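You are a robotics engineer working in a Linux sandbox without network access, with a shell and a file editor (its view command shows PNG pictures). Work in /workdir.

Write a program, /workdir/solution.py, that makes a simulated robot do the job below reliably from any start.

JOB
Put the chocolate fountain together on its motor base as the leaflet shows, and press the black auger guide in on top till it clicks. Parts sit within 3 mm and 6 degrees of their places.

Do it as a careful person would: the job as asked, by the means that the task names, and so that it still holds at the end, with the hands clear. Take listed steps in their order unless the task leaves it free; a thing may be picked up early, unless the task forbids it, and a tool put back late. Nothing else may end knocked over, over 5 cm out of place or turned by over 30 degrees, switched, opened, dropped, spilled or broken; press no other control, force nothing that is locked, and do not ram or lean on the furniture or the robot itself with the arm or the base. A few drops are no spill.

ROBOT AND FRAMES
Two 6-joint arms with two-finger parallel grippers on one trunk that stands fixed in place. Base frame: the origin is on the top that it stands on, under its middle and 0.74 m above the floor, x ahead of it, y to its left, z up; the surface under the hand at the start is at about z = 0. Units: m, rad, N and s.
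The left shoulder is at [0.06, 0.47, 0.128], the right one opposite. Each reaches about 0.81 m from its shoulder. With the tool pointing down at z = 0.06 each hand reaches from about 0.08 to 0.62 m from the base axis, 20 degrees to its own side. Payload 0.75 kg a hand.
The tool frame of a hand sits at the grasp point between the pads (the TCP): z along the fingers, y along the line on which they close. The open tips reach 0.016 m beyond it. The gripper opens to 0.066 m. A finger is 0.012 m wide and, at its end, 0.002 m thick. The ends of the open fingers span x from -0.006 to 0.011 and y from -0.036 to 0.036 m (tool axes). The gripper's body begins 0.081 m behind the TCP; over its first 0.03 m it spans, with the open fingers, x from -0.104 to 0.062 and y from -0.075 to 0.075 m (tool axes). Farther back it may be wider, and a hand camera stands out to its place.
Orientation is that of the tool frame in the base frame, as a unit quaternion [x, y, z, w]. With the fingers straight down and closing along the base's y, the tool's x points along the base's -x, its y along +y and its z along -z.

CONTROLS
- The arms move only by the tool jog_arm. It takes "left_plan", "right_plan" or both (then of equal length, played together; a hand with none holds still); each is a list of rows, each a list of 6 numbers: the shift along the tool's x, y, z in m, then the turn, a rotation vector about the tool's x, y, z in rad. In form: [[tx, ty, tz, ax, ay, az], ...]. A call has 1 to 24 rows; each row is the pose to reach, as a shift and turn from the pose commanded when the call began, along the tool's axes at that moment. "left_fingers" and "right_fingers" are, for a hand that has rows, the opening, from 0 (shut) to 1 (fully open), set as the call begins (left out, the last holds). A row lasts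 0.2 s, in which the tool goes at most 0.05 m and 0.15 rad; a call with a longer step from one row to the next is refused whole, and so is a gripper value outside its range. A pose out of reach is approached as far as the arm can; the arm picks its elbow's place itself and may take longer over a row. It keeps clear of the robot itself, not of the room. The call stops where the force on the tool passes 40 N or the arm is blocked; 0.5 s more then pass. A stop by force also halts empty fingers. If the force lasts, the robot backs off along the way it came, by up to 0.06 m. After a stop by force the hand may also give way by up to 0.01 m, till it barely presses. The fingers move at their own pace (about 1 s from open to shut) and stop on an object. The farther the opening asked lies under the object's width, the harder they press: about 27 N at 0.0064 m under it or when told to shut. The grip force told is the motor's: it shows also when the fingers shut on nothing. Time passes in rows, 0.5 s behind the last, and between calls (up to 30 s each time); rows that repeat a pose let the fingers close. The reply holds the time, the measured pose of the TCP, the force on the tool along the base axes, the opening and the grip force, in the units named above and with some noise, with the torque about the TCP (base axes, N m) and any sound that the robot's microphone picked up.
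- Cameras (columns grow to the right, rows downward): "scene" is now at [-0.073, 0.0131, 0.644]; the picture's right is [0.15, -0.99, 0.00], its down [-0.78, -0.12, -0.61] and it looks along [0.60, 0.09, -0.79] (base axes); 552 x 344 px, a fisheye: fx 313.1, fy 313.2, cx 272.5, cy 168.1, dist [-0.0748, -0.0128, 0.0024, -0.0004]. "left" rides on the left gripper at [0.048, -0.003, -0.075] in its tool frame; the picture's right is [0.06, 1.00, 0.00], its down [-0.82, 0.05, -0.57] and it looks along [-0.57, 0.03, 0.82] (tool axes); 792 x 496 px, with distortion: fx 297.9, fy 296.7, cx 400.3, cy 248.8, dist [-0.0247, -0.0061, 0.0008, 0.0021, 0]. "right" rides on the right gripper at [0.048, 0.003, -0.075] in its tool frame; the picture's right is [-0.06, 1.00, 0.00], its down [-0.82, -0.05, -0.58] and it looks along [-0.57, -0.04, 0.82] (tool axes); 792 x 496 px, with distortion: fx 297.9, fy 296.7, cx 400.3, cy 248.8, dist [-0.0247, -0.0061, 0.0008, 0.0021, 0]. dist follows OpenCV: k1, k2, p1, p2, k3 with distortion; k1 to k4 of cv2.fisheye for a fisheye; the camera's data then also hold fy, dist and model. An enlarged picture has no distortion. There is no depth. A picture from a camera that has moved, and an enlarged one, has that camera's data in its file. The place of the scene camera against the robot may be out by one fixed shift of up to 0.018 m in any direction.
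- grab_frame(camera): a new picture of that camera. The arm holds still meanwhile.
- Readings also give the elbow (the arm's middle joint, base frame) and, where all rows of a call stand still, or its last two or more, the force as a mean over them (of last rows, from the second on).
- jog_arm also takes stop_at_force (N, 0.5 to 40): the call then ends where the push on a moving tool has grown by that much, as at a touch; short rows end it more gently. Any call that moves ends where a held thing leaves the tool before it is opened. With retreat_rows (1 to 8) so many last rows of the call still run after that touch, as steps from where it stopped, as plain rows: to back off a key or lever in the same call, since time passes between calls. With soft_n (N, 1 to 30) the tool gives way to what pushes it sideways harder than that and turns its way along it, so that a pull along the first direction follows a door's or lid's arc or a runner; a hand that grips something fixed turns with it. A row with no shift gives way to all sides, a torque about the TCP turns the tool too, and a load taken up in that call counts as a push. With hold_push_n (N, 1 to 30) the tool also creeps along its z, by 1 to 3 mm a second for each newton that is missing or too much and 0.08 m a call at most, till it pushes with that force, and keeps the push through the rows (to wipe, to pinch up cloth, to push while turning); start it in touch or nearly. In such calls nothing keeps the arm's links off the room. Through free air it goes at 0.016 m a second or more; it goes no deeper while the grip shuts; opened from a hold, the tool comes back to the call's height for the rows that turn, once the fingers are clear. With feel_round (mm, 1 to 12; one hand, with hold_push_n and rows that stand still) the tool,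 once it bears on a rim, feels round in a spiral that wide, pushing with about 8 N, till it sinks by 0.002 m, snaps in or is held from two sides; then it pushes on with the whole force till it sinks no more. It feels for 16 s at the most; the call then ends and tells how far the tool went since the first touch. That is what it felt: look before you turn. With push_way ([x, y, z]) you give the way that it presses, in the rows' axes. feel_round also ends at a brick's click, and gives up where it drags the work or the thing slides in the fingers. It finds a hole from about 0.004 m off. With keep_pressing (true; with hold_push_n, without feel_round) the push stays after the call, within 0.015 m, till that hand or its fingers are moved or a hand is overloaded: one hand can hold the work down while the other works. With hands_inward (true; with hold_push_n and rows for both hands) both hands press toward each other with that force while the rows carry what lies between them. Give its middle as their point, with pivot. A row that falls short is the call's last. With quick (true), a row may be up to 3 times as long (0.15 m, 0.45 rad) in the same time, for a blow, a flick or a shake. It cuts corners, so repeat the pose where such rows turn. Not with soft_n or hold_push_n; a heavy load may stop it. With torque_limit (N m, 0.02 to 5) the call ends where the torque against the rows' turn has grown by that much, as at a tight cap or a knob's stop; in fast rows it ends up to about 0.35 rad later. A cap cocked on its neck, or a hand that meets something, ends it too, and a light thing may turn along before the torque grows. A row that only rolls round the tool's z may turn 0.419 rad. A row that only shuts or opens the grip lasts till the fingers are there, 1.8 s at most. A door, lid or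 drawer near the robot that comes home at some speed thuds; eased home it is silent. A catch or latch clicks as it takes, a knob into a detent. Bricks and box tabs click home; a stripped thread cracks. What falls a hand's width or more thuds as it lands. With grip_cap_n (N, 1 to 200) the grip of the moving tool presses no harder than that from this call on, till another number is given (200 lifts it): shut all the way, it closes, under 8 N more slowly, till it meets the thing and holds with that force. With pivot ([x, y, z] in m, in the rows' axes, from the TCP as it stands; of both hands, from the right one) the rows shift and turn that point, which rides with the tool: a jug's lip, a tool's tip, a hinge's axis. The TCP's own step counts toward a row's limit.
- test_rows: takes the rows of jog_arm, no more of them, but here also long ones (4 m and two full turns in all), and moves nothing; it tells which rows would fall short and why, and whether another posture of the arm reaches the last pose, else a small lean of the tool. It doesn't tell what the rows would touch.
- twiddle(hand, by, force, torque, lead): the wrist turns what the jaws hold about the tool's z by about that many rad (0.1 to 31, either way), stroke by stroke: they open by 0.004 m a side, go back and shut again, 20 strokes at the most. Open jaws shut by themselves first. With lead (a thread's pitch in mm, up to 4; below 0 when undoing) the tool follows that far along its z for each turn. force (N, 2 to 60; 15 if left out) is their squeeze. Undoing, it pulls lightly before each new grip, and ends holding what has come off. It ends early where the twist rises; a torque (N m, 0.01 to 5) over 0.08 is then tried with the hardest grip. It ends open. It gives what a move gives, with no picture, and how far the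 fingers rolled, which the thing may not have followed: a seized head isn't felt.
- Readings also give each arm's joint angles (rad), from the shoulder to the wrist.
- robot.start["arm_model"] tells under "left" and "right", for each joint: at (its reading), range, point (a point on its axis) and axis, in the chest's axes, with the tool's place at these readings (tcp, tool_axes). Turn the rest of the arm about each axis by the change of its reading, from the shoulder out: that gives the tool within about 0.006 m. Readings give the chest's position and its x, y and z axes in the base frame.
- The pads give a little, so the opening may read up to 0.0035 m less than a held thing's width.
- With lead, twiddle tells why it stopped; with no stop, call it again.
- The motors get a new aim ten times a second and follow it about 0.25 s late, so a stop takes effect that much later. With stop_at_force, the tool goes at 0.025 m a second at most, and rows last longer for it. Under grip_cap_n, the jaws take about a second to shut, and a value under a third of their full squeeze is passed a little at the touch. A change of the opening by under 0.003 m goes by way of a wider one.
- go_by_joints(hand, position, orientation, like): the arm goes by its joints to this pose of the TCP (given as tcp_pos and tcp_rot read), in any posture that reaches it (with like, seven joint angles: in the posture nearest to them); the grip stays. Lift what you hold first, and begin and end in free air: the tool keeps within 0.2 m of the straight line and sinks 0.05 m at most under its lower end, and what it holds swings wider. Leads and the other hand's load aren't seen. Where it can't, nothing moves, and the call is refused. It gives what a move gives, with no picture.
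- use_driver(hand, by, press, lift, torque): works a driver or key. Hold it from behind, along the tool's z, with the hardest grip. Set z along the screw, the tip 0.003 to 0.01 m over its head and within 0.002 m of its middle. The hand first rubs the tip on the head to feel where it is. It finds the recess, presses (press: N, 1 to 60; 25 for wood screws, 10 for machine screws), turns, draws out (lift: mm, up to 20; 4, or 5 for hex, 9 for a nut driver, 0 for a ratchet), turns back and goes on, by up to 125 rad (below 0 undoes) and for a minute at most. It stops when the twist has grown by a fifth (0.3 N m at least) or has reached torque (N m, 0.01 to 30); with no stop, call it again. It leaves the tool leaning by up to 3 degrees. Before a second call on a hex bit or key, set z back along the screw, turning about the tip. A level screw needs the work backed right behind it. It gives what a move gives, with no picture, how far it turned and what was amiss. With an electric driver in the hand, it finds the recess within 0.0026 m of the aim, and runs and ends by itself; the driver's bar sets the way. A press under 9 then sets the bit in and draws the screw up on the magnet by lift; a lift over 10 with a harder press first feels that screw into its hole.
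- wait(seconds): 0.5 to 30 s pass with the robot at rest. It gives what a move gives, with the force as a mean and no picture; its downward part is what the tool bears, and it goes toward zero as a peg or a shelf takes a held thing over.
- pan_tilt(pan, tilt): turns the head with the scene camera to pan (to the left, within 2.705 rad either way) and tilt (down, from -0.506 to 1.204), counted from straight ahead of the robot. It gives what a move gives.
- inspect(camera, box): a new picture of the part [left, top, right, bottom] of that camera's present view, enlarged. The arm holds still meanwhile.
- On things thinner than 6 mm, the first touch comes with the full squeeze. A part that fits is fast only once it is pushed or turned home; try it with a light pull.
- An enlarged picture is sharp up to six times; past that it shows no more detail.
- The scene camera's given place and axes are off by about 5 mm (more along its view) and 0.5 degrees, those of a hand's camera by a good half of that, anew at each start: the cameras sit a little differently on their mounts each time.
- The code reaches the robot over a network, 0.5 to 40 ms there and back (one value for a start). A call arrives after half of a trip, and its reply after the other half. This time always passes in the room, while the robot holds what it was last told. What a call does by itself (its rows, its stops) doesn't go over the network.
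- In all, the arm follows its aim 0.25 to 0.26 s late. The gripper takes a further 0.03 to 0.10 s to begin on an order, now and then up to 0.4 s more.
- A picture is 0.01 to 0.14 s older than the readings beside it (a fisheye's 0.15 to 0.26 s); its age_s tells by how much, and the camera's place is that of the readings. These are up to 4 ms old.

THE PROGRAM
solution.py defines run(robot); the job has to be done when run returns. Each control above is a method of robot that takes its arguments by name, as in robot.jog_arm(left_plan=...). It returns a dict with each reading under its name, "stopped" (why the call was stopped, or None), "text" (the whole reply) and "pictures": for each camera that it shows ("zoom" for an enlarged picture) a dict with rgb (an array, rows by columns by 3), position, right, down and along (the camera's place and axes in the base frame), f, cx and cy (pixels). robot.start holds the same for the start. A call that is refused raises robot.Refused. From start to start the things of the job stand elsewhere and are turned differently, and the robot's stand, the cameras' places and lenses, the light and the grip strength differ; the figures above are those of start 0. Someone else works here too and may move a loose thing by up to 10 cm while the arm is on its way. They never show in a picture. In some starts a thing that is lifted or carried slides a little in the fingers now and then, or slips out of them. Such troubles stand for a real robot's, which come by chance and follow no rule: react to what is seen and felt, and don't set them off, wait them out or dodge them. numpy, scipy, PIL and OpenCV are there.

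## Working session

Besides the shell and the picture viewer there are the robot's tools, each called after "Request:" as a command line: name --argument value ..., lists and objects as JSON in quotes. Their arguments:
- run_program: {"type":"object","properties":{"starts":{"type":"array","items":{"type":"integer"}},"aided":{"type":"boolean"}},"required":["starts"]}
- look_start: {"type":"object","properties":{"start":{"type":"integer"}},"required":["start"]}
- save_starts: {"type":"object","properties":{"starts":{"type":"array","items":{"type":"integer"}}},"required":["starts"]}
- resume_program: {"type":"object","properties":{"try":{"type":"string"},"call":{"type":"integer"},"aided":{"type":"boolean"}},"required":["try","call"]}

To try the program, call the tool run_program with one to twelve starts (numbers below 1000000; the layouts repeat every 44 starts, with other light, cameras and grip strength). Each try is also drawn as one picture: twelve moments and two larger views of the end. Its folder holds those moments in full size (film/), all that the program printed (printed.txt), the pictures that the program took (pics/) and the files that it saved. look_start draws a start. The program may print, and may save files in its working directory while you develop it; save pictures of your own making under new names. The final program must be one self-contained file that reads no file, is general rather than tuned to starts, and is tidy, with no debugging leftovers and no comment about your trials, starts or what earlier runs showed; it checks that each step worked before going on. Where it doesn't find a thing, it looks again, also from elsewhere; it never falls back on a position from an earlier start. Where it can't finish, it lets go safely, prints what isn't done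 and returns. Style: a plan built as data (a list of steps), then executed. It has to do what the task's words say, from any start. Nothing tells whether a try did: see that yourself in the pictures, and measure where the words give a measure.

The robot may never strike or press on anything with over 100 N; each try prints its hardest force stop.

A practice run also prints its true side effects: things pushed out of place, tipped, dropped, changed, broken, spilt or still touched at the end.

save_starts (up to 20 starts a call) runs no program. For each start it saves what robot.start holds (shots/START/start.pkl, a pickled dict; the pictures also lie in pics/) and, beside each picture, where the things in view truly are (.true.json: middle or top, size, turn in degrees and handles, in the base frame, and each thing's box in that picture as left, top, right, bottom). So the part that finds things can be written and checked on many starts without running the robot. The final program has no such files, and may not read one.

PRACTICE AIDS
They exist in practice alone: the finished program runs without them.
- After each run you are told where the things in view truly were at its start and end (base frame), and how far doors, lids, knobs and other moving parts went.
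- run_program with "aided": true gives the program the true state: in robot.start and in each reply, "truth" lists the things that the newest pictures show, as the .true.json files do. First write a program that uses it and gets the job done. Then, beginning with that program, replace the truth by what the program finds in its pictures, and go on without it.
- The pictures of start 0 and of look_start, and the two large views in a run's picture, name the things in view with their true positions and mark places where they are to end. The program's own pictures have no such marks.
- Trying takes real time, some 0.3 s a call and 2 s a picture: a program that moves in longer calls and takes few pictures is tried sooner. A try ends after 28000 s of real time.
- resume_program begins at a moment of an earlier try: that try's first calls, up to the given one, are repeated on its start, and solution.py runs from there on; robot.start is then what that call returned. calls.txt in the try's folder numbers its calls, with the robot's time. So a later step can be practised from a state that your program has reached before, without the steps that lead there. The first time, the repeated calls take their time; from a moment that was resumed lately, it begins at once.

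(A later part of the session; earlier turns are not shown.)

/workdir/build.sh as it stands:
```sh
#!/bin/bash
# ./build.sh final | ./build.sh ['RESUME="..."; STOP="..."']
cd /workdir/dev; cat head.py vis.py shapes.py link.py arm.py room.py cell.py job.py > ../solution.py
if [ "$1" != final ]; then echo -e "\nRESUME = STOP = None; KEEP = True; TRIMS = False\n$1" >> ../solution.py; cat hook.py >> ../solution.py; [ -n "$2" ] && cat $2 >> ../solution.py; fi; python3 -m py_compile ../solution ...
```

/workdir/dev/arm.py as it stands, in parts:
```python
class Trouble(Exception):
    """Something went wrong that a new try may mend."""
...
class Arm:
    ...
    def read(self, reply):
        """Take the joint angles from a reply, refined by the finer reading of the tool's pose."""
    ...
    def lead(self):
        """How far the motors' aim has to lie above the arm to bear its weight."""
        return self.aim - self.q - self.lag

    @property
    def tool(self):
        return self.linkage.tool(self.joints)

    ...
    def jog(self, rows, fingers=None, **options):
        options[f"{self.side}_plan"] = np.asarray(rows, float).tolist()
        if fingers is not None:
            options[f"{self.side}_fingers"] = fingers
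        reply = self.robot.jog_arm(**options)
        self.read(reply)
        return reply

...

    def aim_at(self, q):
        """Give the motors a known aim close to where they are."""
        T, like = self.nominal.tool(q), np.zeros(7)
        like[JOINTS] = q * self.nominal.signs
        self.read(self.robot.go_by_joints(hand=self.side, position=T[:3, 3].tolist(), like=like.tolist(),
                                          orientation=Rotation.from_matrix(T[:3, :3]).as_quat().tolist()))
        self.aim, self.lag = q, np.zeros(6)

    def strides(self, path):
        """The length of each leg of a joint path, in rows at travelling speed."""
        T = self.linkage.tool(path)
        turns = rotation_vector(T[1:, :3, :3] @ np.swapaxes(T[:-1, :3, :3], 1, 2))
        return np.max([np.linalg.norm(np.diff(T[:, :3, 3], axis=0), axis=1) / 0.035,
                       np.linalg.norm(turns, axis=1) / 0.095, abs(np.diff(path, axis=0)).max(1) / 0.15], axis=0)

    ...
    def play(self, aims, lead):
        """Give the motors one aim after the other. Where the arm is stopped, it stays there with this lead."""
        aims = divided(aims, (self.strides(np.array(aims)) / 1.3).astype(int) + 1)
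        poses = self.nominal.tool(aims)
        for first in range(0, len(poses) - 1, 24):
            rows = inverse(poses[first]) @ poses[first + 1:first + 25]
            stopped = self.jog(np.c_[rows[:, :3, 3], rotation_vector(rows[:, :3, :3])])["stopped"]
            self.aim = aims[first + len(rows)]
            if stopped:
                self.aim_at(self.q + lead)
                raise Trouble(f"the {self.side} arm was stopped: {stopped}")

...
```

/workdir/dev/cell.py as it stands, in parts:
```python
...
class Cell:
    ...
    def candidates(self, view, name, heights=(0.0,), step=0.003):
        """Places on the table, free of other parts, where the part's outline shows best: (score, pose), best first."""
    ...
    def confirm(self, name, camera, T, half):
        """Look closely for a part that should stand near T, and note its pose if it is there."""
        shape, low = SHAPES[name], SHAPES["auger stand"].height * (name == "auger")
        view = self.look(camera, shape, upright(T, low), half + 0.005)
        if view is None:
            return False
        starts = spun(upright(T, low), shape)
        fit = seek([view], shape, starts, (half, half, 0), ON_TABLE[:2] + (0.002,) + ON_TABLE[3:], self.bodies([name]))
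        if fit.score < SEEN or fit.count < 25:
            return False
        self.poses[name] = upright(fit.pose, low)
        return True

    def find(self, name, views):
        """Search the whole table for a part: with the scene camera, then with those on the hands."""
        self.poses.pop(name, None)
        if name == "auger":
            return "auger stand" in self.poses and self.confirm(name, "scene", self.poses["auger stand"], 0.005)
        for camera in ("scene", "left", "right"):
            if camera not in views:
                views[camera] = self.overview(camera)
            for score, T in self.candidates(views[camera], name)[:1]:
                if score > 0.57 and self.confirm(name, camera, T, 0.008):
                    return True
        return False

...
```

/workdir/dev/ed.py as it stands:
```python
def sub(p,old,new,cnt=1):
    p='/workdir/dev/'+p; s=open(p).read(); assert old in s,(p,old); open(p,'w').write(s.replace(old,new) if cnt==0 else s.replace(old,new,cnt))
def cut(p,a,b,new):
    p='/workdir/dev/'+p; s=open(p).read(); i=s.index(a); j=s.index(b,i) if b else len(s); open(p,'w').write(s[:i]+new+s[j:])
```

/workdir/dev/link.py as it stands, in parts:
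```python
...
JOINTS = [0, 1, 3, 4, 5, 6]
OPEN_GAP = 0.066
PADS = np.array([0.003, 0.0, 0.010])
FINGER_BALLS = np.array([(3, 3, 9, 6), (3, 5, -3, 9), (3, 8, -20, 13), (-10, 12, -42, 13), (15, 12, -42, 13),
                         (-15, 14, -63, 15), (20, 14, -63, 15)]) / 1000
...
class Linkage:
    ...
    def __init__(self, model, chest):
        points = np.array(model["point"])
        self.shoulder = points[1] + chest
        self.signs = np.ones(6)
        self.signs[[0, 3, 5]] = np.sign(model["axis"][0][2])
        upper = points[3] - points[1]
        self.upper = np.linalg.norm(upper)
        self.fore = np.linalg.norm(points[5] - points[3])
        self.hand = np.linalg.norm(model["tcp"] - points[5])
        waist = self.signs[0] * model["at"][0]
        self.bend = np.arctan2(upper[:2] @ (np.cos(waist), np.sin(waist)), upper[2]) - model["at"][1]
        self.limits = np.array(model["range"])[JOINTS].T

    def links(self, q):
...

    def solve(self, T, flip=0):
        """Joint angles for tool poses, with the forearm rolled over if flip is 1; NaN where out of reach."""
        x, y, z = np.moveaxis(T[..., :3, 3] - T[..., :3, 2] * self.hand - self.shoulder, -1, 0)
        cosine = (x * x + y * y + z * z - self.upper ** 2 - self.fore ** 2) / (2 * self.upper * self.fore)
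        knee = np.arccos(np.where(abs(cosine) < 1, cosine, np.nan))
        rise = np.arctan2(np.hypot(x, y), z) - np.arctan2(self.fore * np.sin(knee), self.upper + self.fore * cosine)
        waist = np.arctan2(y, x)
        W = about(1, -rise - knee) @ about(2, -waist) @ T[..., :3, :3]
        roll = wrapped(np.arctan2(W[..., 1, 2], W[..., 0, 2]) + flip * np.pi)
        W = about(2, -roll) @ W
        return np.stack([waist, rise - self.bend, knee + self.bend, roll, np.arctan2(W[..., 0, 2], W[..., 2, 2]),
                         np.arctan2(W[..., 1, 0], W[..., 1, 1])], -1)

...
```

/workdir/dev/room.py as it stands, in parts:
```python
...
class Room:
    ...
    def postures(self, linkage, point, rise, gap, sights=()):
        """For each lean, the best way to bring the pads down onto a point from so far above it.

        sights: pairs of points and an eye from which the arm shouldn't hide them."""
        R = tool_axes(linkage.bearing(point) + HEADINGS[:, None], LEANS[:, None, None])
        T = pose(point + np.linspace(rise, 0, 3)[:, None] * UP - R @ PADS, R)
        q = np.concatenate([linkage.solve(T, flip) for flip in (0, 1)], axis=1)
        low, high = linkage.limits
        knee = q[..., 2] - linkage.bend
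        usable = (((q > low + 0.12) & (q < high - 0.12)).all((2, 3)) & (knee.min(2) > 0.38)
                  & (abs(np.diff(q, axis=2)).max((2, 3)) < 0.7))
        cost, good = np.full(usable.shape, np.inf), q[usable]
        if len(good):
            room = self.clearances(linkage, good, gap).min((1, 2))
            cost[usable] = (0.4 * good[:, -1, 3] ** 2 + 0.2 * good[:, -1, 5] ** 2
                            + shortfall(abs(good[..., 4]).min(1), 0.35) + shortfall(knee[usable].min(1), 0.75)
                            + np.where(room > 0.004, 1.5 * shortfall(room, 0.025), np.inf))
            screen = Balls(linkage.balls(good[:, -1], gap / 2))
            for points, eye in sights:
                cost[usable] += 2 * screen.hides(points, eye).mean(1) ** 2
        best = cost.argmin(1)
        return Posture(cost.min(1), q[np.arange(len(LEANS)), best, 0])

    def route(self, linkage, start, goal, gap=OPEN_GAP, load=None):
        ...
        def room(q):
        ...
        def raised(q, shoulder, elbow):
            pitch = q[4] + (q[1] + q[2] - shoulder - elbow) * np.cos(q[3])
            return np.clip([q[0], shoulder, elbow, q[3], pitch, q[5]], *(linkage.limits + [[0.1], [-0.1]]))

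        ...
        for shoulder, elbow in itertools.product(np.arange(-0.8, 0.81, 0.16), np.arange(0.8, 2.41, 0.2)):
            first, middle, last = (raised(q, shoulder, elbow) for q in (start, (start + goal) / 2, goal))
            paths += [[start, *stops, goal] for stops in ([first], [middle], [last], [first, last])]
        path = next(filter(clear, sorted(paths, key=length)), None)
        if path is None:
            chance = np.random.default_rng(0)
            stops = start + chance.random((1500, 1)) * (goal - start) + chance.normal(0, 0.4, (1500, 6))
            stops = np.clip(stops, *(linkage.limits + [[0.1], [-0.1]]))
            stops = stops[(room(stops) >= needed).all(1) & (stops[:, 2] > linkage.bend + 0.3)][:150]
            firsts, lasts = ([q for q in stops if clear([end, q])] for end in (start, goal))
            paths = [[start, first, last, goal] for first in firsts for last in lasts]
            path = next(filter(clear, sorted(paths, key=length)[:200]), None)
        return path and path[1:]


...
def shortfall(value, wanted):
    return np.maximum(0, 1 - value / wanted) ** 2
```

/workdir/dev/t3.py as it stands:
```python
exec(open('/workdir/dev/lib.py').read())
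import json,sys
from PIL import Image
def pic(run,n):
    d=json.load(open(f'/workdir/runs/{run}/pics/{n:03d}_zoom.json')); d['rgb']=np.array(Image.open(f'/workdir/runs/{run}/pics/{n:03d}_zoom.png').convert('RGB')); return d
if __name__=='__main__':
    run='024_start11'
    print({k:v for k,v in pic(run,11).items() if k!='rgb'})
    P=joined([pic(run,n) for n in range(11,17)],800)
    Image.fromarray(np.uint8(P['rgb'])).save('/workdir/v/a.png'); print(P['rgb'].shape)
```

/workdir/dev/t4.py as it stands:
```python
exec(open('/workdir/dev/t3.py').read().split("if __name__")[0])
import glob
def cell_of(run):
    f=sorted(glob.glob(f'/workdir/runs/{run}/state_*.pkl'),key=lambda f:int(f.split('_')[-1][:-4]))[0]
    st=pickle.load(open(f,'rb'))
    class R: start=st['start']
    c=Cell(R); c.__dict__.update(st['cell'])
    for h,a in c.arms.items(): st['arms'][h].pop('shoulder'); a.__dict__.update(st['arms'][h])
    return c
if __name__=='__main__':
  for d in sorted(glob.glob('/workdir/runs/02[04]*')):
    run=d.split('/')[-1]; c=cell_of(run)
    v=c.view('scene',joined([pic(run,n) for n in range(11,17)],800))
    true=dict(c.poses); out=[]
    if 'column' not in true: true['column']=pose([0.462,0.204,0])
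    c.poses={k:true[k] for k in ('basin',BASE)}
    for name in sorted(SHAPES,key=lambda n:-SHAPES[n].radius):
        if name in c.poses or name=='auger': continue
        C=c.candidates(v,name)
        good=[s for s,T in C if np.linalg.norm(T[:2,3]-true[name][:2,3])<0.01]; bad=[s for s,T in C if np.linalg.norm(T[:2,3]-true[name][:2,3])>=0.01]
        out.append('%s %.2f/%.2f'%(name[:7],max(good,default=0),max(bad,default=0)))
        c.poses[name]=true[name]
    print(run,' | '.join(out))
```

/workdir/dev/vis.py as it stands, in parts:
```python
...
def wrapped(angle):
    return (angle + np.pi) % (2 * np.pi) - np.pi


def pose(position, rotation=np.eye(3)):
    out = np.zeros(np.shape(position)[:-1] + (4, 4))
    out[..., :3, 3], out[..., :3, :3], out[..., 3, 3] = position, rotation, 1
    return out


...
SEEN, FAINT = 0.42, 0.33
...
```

```bash
cd /workdir; grep -n "" runs/024_start10/dbg.txt | sed -n 26,50p | cut -c1-220; grep -n -i -E "slip|slid" runs/02*/printed.txt runs/02*/dbg.txt | head
```

```text
26:c33   gauge 3 [3.3 5.3 8.4 4.0 1.0 1.0] q [-0.16 -0.22 2.27 -0.00 0.97 0.01] lead [-0.9 -11.5 -9.3 0.7 1.0 -5.4]
27:c35 #16 look_before_grip basin score 0.77 n375 moved [-4.8 11.5 2.6 13.1 -9.7]
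28:c36   left bring miss [0.7 -0.2 -0.5 1.6 -1.6] F [0.1 -0.9 2.4] gap [65.9]
29:c38 #17 look_before_grip basin score 0.71 n375 moved [-0.8 1.5 -0.2 2.3 0.8]
30:c39   left pick miss [-1.0 0.4 0.2 -1.8 3.5] F [5.5 -0.4 -2.9] gap [65.9]
31:c41 #18 look_before_grip basin score 0.64 n360 moved [-1.1 -0.7 0.1 1.0 -0.2]
32:c42   fingers 0.0 gap [63.6]
33:c43 STOPPED jog_arm stopped in row 10 (left hand): the held thing left the tool
34:c44   aim_at play moved [-0.3 -0.2 -0.1] F [1.1 0.8 -0.3] [-2.8 1.3 -1.9] dt 0.8
35:c44 TROUBLE the left arm was stopped: stopped in row 10 (left hand): the held thing left the tool; the commanded pose is now the measured one
36:c44 ===== recover state_44 real 79s cpu 7s {'left': '[-6 7 1 -18 -2 -4]', 'right': '[-6 -1 -2 -3 3 19]'}
37:c46   left travel miss [0.9 0.7 -0.1 -0.2 1.7] F [-4.2 -1.2 -3.2] gap [0.0]
38:c47   fingers 0.066 gap [65.5]
39:c48 #19 confirm basin score 0.68 n647 moved [1.6 1.7 0.5 -2.0 4.7]
40:c48 ===== basin state_48 real 87s cpu 7s {'left': '[-6 7 1 -18 -2 -4]', 'right': '[-6 -1 -2 -3 3 19]'}
41:c49 #20 follow_tower Stack score 0.74 n379 moved [0.0 0.1 -0.1 3.0 -3.5]
42:c49 move basin 0.44 left [-0.14 -0.26 2.29 0.00 0.97 0.00] [-0.95 0.00 1.86 0.00 1.14 -0.00] [80 60]
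43:c51 #21 train_on_tower Stack score 0.78 n305 moved [0.5 -0.5 0.2 -0.3 -3.5]
44:c52 #22 train_on_tower Stack score 0.75 n375 moved [-0.2 0.0 -0.0 -0.5 2.8]
45:c53   left travel miss [1.3 0.8 0.3 -0.2 -3.2] F [1.4 -0.2 2.4] gap [65.5]
46:c54   aim_at gauge moved [-0.3 0.0 -0.3] F [1.4 -0.2 2.4] [1.8 -0.7 2.6] dt 0.8
47:c56   gauge 3 [4.0 5.1 7.2 1.6 1.0 1.0] q [-0.14 -0.27 2.30 0.02 0.98 0.00] lead [-1.5 -7.7 -10.3 -0.5 0.0 -3.9]
48:c58 #23 look_before_grip basin score 0.77 n375 moved [-3.0 -0.3 0.0 -1.7 0.2]
49:c59   left bring miss [-0.7 0.6 -0.0 -0.1 -2.6] F [-4.9 0.3 -0.8] gap [65.5]
50:c61 #24 look_before_grip basin score 0.68 n374 moved [-0.2 1.7 -0.3 1.2 0.2]
```

```bash
cd /workdir; grep -E "^c(23[0-9]|24[0-9]|25[0-5]) " runs/024_start10/dbg.txt | cut -c1-220; grep -h "check_grip" runs/02[04]*/dbg.txt | awk '{print $4,$5,$(NF-4),$(NF-3),$(NF-2),$(NF-1),$NF}' | tr -d '[]' | awk '{n=NF; a=$(n-4);b=$(n-3);c=$(n-2);d=$(n-1);e=$n; if (sqrt(a*a+b*b+c*c)>4 || sqrt(d*d+e*e)>70) print}' | head -40
```

```text
c230   fingers 0.066 gap [65.9]
c233 #74 inspect column score 0.57 n1106 moved [0.6 0.7 -2.0 -26.8 -11.8] SEAT [0.3 0.3 -0.2 3.7 -2.2] ERR [1.2 0.0 0.0] tilt 0 A [1.0 0.6 -1.5] [-0.2 0.5 -0.2]
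c233 ===== large tier state_233 real 474s cpu 26s {'left': '[2 -1 -4 6 17 -67]', 'right': '[-5 -1 -2 -3 2 17]'}
c234 #75 follow_tower Stack score 0.63 n711 moved [0.2 -0.3 -0.1 0.2 1.2]
c234 move large tier 1.62 right [0.79 -0.13 2.45 1.67 -0.32 -1.38] [1.23 0.65 0.64 0.00 1.02 -0.00] [60 139]
c236 #76 train_on_tower Stack score 0.64 n776 moved [-3.9 8.3 -0.0 11.9 4.8]
c237 #77 train_on_tower Stack score 0.63 n568 moved [-1.1 -1.9 -0.0 6.9 4.4]
c238   right travel miss [0.0 -2.9 -4.7 -4.1 1.8] F [1.2 -0.6 3.0] gap [65.9]
c239   aim_at gauge moved [-0.5 -0.9 -3.1] F [1.2 -0.6 3.0] [1.1 0.8 2.3] dt 0.7
c241   gauge 3 [1.0 8.1 8.2 1.0 1.0 1.0] q [0.81 -0.13 2.45 1.70 -0.33 -1.40] lead [-3.4 -11.5 -5.7 -14.1 5.7 4.4]
c242   creep [0.6 0.6 1.0] [-0.1 -0.1 -0.2]
c243 #78 look_before_grip large tier score 0.74 n249 moved [-5.9 -3.9 0.5 -7.8 3.4]
c244   right bring miss [0.9 1.1 1.3 -2.7 -6.9] F [1.2 -1.2 2.2] gap [65.9]
c246 #79 look_before_grip large tier score 0.76 n244 moved [0.7 0.7 0.3 2.0 -1.8]
c247   right pick miss [0.1 0.7 -0.2 3.0 -2.4] F [-0.1 0.1 2.8] gap [65.9]
c249 #80 look_before_grip large tier score 0.70 n231 moved [0.2 -0.3 0.0 0.1 1.7]
c250   fingers 0.0 gap [56.2]
c251   right pick miss [1.3 -2.0 1.1 3.2 -5.6] F [0.0 0.4 -4.5] gap [56.2]
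c253 #81 check_grip large tier score 0.73 n216 moved [-0.2 -1.0 -1.0 -4.0 7.0]
c254   right travel miss [-82.8 281.1 71.5 -142.7 289.9] F [-0.1 -0.9 -1.5] gap [56.2]
c254 TROUBLE it found no way there; nothing moved
c254 ===== recover state_254 real 518s cpu 28s {'left': '[3 -0 1 -7 4 -64]', 'right': '[-2 3 -6 -7 7 20]'}
auger score 1.8 -8.1 -0.1 -75.6 -6.0
auger score -0.8 6.4 -6.0 45.0 -16.7
auger score -4.6 2.6 3.8 29.8 31.4
auger score -0.0 -1.2 -4.2 -9.1 2.4
column score 8.9 -8.7 -1.7 -75.6 -78.0
column score 2.3 -8.2 1.8 -58.5 -2.8
column score 0.1 6.8 -0.1 46.4 -0.6
medium tier -0.3 -0.2 -5.3 0.2 -5.4
crown score -0.7 0.2 -7.0 -10.1 -0.9
```

```bash
cd /workdir/dev
python3 - <<'E'
exec(open('ed.py').read())
sub('link.py','''    def solve(self, T, flip=0):
        """Joint angles for tool poses, with the forearm rolled over if flip is 1; NaN where out of reach."""''','''    def solve(self, T):
        """Joint angles for tool poses; NaN where out of reach."""''')
sub('link.py','roll = wrapped(np.arctan2(W[..., 1, 2], W[..., 0, 2]) + flip * np.pi)','roll = np.arctan2(W[..., 1, 2], W[..., 0, 2])')
sub('link.py','''        self.limits = np.array(model["range"])[JOINTS].T
''','''        self.limits = np.array(model["range"])[JOINTS].T + [[0.12], [-0.12]]
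        self.limits[0, [2, 4]] = self.bend + LEAST_KNEE, LEAST_WRIST_BEND
''')
sub('link.py','OPEN_GAP = 0.066\n','OPEN_GAP = 0.066\nLEAST_KNEE, LEAST_WRIST_BEND = 0.38, 0.22\n')
cut('room.py','        q = np.concatenate([linkage.solve(T, flip)','        cost, good =','''        q, (low, high) = linkage.solve(T), linkage.limits
        knee = q[..., 2] - linkage.bend
        usable = ((q > low) & (q < high)).all((2, 3)) & (abs(np.diff(q, axis=2)).max((2, 3)) < 0.7)
''')
sub('room.py','shortfall(abs(good[..., 4]).min(1), 0.35)','shortfall(good[..., 4].min(1), 0.5)')
sub('room.py','*(linkage.limits + [[0.1], [-0.1]]))','*linkage.limits)',0)
sub('room.py','stops = stops[(room(stops) >= needed).all(1) & (stops[:, 2] > linkage.bend + 0.3)][:150]','stops = stops[(room(stops) >= needed).all(1)][:150]')
E
grep -n wrapped *.py | grep -v old | head; python3 feas.py
```

```text
arm0.py:21:def wrapped(angle):
arm0.py:65:            roll += wrapped(2 * (np.arctan2(W[1, 2], W[0, 2]) - roll)) / 2
vis.py:34:def wrapped(angle):
 0 L0.4/+8       R1.0/+64      L0.0/+16      R2.0/+48      L0.5/+16      L0.3/+24      L0.4/+8       L1.5/+24      2.4s
 1 L0.4/+8       R1.2/+64      L0.0/+16      L1.0/+40      L0.6/+8       L0.4/+32      L0.4/+8       L1.8/-32      3.0s
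 2 L0.5/+16      R0.3/+56      L0.2/+32      R1.6/+40      R1.2/+40      R2.2/+40      L0.5/+32      L0.6/+16      2.5s
 3 L0.5/+16      R0.0/+48      L0.1/+32      R0.7/+24      R0.2/+24      R0.7/+16      L0.7/+32      R0.5/+24      3.0s
 4 L0.4/+8       R0.0/+40      R0.3/+40      R0.7/+32      R0.2/+24      R0.3/+24      L0.6/+24      L0.3/+16      2.8s
 5 L0.4/+8       R0.3/+56      L0.3/+24      R0.8/+24      R0.3/+24      R1.5/+24      L0.6/+24      L0.4/+32      2.9s
 6 L0.5/+8       L1.1/+40      R0.4/+48      R0.8/+32      L0.1/+16      L0.1/+16      L0.5/+8       L1.0/+16      7.7s
 7 L0.6/+8       L1.1/+32      R0.1/+32      R0.8/+16      R0.1/+8       R1.1/-24      R1.1/-8       R0.4/+8       3.8s
 8 L0.7/+0       L1.7/+40      L0.8/+0       R2.5/+48      L1.2/+24      L0.9/-8       L1.4/+32      L0.5/-8       3.8s
 9 L0.5/+16      L0.7/+40      R0.5/+48      R0.8/+32      L0.1/+8       L0.5/+16      R0.6/+16      L0.3/+8       4.6s
10 L0.4/+8       L0.9/+32      L2.5/-40      R2.2/+48      L0.1/+8       R2.8/+48      L0.5/-8       L0.9/+16      3.3s
11 L0.5/+8       L1.0/+40      L0.0/+24      R1.9/+48      R1.8/+48      R2.5/+48      L0.5/+16      L0.2/+0       8.9s
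12 L0.5/+8       L1.1/+40      R0.2/+32      R0.7/+24      R0.2/+24      R0.3/+16      R1.0/+8       L0.5/+24      2.5s
13 L0.5/+8       L0.7/+32      L0.0/+24      R1.5/+40      L0.1/+16      L1.5/+48      L0.9/+32      L0.1/+0       3.0s
14 L0.4/+16      L0.4/+32      L0.2/+8       ---           L0.5/+8       L2.0/+48      L0.3/+16      L0.1/+0       3.0s
15 L0.4/+16      L0.6/+40      L0.1/+16      L1.6/+48      R0.8/+40      L0.2/+16      L1.9/+40      L1.3/+16      2.8s
16 L0.5/+8       L0.6/+40      R0.4/+48      R0.9/+24      R0.4/+32      R1.7/+32      L0.6/+24      R0.8/+32      2.2s
17 L0.5/+16      L0.9/+40      R0.5/+40      R1.1/+16      R0.2/+24      R0.9/+16      L1.3/+16      L0.2/+16      2.6s
18 L0.4/+8       L0.2/+24      R0.3/+40      R0.6/+32      R0.7/+32      R0.4/+16      L0.5/+16      L0.4/+16      2.9s
19 L0.4/+8       L1.1/+48      L2.4/+48      R0.9/+32      R0.7/+32      L0.8/+48      L1.3/+32      L0.3/+0       9.2s
20 L0.4/+8       L0.9/+40      R0.1/+32      R0.6/+24      R0.1/+16      L0.4/+32      R0.8/+8       L0.7/+24      7.2s
21 L0.5/+16      R0.4/+56      L0.0/+24      R0.8/+32      R0.4/+32      R1.6/+32      L0.6/+24      R1.0/+32      2.2s
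22 L0.5/+16      L0.4/+32      L1.1/+24      L1.4/+48      R2.1/+48      L0.1/+16      L0.4/+8       L0.8/+16      2.6s
23 L0.5/+8       L1.1/+40      L0.1/+16      R1.2/+32      L0.3/+24      L1.4/+48      L0.6/+16      R1.1/+32      3.0s
24 L0.4/+16      L0.4/+40      L0.7/+16      R1.9/+48      R1.7/+48      L0.9/+48      L0.3/+0       L1.7/+32      3.0s
25 L0.4/+8       L0.5/+16      L1.8/-24      R2.1/+48      L0.2/+16      L0.4/+24      L0.5/+16      L0.8/-16      6.6s
26 L0.5/+16      L0.4/+40      L0.4/+24      R0.7/+24      L0.2/+24      R1.0/+16      L0.5/+8       L0.5/+0       3.1s
27 L0.4/+16      R0.3/+56      L0.1/+32      R1.2/+24      R0.2/+24      R1.8/+32      R0.8/+24      L0.9/+24      2.2s
28 L0.4/+8       R0.3/+56      R0.3/+40      R0.8/+24      R0.2/+24      R1.3/+24      L0.6/+24      R1.1/+32      1.9s
29 L0.4/+8       R0.1/+48      L0.2/+32      R0.8/+32      R0.5/+32      R1.7/+32      L0.6/+16      R0.8/+32      1.7s
```

```bash
cd /workdir/dev; python3 - <<'E'
exec(open('ed.py').read())
cut('vis.py','def wrapped(angle):','def pose(','')
sub('arm.py','''        return self.aim - self.q - self.lag
''','''        return np.clip(self.aim - self.q - self.lag, -0.05, 0.05)
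''')
cut('arm.py','    def aim_at(self, q):','    def strides','''    def aim_at(self, q):
        """Give the motors a known aim close to where they are."""
        T, like = self.nominal.tool(q), np.zeros(7)
        like[JOINTS] = q * self.nominal.signs
        self.aim, self.lag = q, np.zeros(6)
        try:
            self.read(self.robot.go_by_joints(hand=self.side, position=T[:3, 3].tolist(), like=like.tolist(),
                                              orientation=Rotation.from_matrix(T[:3, :3]).as_quat().tolist()))
        except self.robot.Refused:
            self.jog(np.zeros((1, 6)))

''')
sub('arm.py','''            if stopped:
                self.aim_at(self.q + lead)
                raise Trouble(f"the {self.side} arm was stopped: {stopped}")''','''            if stopped or abs(self.aim - self.q).max() > 0.3:
                self.aim_at(self.q + lead)
                raise Trouble(f"the {self.side} arm didn't get there: {stopped or 'it fell short'}")''')
cut('cell.py','            for score, T in self.candidates(views[camera], name)[:1]:','        return False\n\n    def level_scene','''            found = self.candidates(views[camera], name)
            rivals = [score for score, T in found if np.linalg.norm(T - found[0][1], axis=0)[3] > 0.02]
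            if found and found[0][0] > max([SEEN] + rivals) + 0.08 and self.confirm(name, camera, found[0][1], 0.008):
                return True
''')
E
cd ..; ./build.sh 'STOP="auger"'
```

```text
(no output)
```

Request:
run_program --starts '[11]' --aided true

```text
start 11: the program ran to its end; ended at 70 s after 73 calls; force stops 0; side effects: none; picture: runs/025_start11/film.png
truly, at the start (base frame, m): fountain motor base middle [0.329, 0.114, 0.046], turned -89.0 degrees; fountain basin middle [0.394, 0.386, 0.021], turned -98.0 degrees; auger middle [0.152, 0.309, 0.083], turned -75.0 degrees; fountain column middle [0.462, 0.204, 0.074], turned 148.0 degrees; large tier middle [0.41, -0.195, 0.017], turned 10.0 degrees; medium tier middle [0.359, -0.026, 0.017], turned -86.0 degrees; small tier middle [0.19, -0.284, 0.017], turned -7.0 degrees; crown middle [0.152, -0.057, 0.011], turned 2.0 degrees; auger guide middle [0.222, -0.034, 0.017], turned -57.0 degrees; leaflet middle [0.619, 0.11, 0.133], turned -90.0 degrees; purple tea tin middle [0.345, -0.34, 0.03], turned -65.0 degrees; auger stand middle [0.152, 0.309, 0.015], turned -75.0 degrees; green tea tin middle [0.435, -0.34, 0.03], turned -92.0 degrees; red tea tin middle [0.345, -0.425, 0.03], turned -74.0 degrees; tea scoop middle [0.245, -0.43, 0.009], turned -90.0 degrees; yellow tea tin middle [0.435, -0.425, 0.03], turned -101.0 degrees
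truly, at the end (base frame, m): fountain motor base middle [0.329, 0.114, 0.046], turned -89.0 degrees; fountain basin middle [0.33, 0.114, 0.083], turned -135.0 degrees; auger middle [0.152, 0.309, 0.083], turned -75.0 degrees; fountain column middle [0.462, 0.204, 0.074], turned 148.0 degrees; large tier middle [0.41, -0.195, 0.017], turned 10.0 degrees; medium tier middle [0.359, -0.026, 0.017], turned -86.0 degrees; small tier middle [0.19, -0.284, 0.017], turned -7.0 degrees; crown middle [0.152, -0.057, 0.011], turned 2.0 degrees; auger guide middle [0.222, -0.034, 0.017], turned -57.0 degrees; purple tea tin middle [0.345, -0.34, 0.03], turned -65.0 degrees; red tea tin middle [0.345, -0.425, 0.03], turned -74.0 degrees; green tea tin middle [0.435, -0.34, 0.03], turned -92.0 degrees; yellow tea tin middle [0.435, -0.425, 0.03], turned -101.0 degrees; tea scoop middle [0.245, -0.43, 0.009], turned -90.0 degrees; blue tea tin middle [0.345, -0.51, 0.03], turned -83.0 degrees; auger stand middle [0.152, 0.309, 0.015], turned -75.0 degrees
```

```bash
cd /workdir; grep -E "confirm|TROUBLE|EXC" runs/025_start11/dbg.txt | cut -c1-150; ./build.sh ''; cp solution.py v/sol_026.py
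```

```text
c17 #5 confirm large tier score 0.60 n356 moved [0.5 -0.5 -2.8 -0.2 2.8]
c18 #6 confirm medium tier score 0.69 n351 moved [0.5 -0.1 -2.7 0.4 2.7]
c19 #7 confirm small tier score 0.89 n285 moved [-0.3 0.1 -0.9 -0.5 2.2]
c20 #8 confirm auger stand score 0.82 n140 moved [-0.1 -0.0 -1.5 -0.1 0.4]
c21 #9 confirm crown score 0.78 n439 moved [0.2 0.0 -0.9 0.6 2.0]
c22 #10 confirm column score 0.58 n584 moved [3.5 1.4 -3.6 3.3 1.6]
c23 #11 confirm auger guide score 0.70 n161 moved [-0.7 0.2 0.6 -0.2 0.2]
c24 #12 confirm auger score 0.71 n328 moved [-0.1 -0.4 0.0 2.1 6.4]
```

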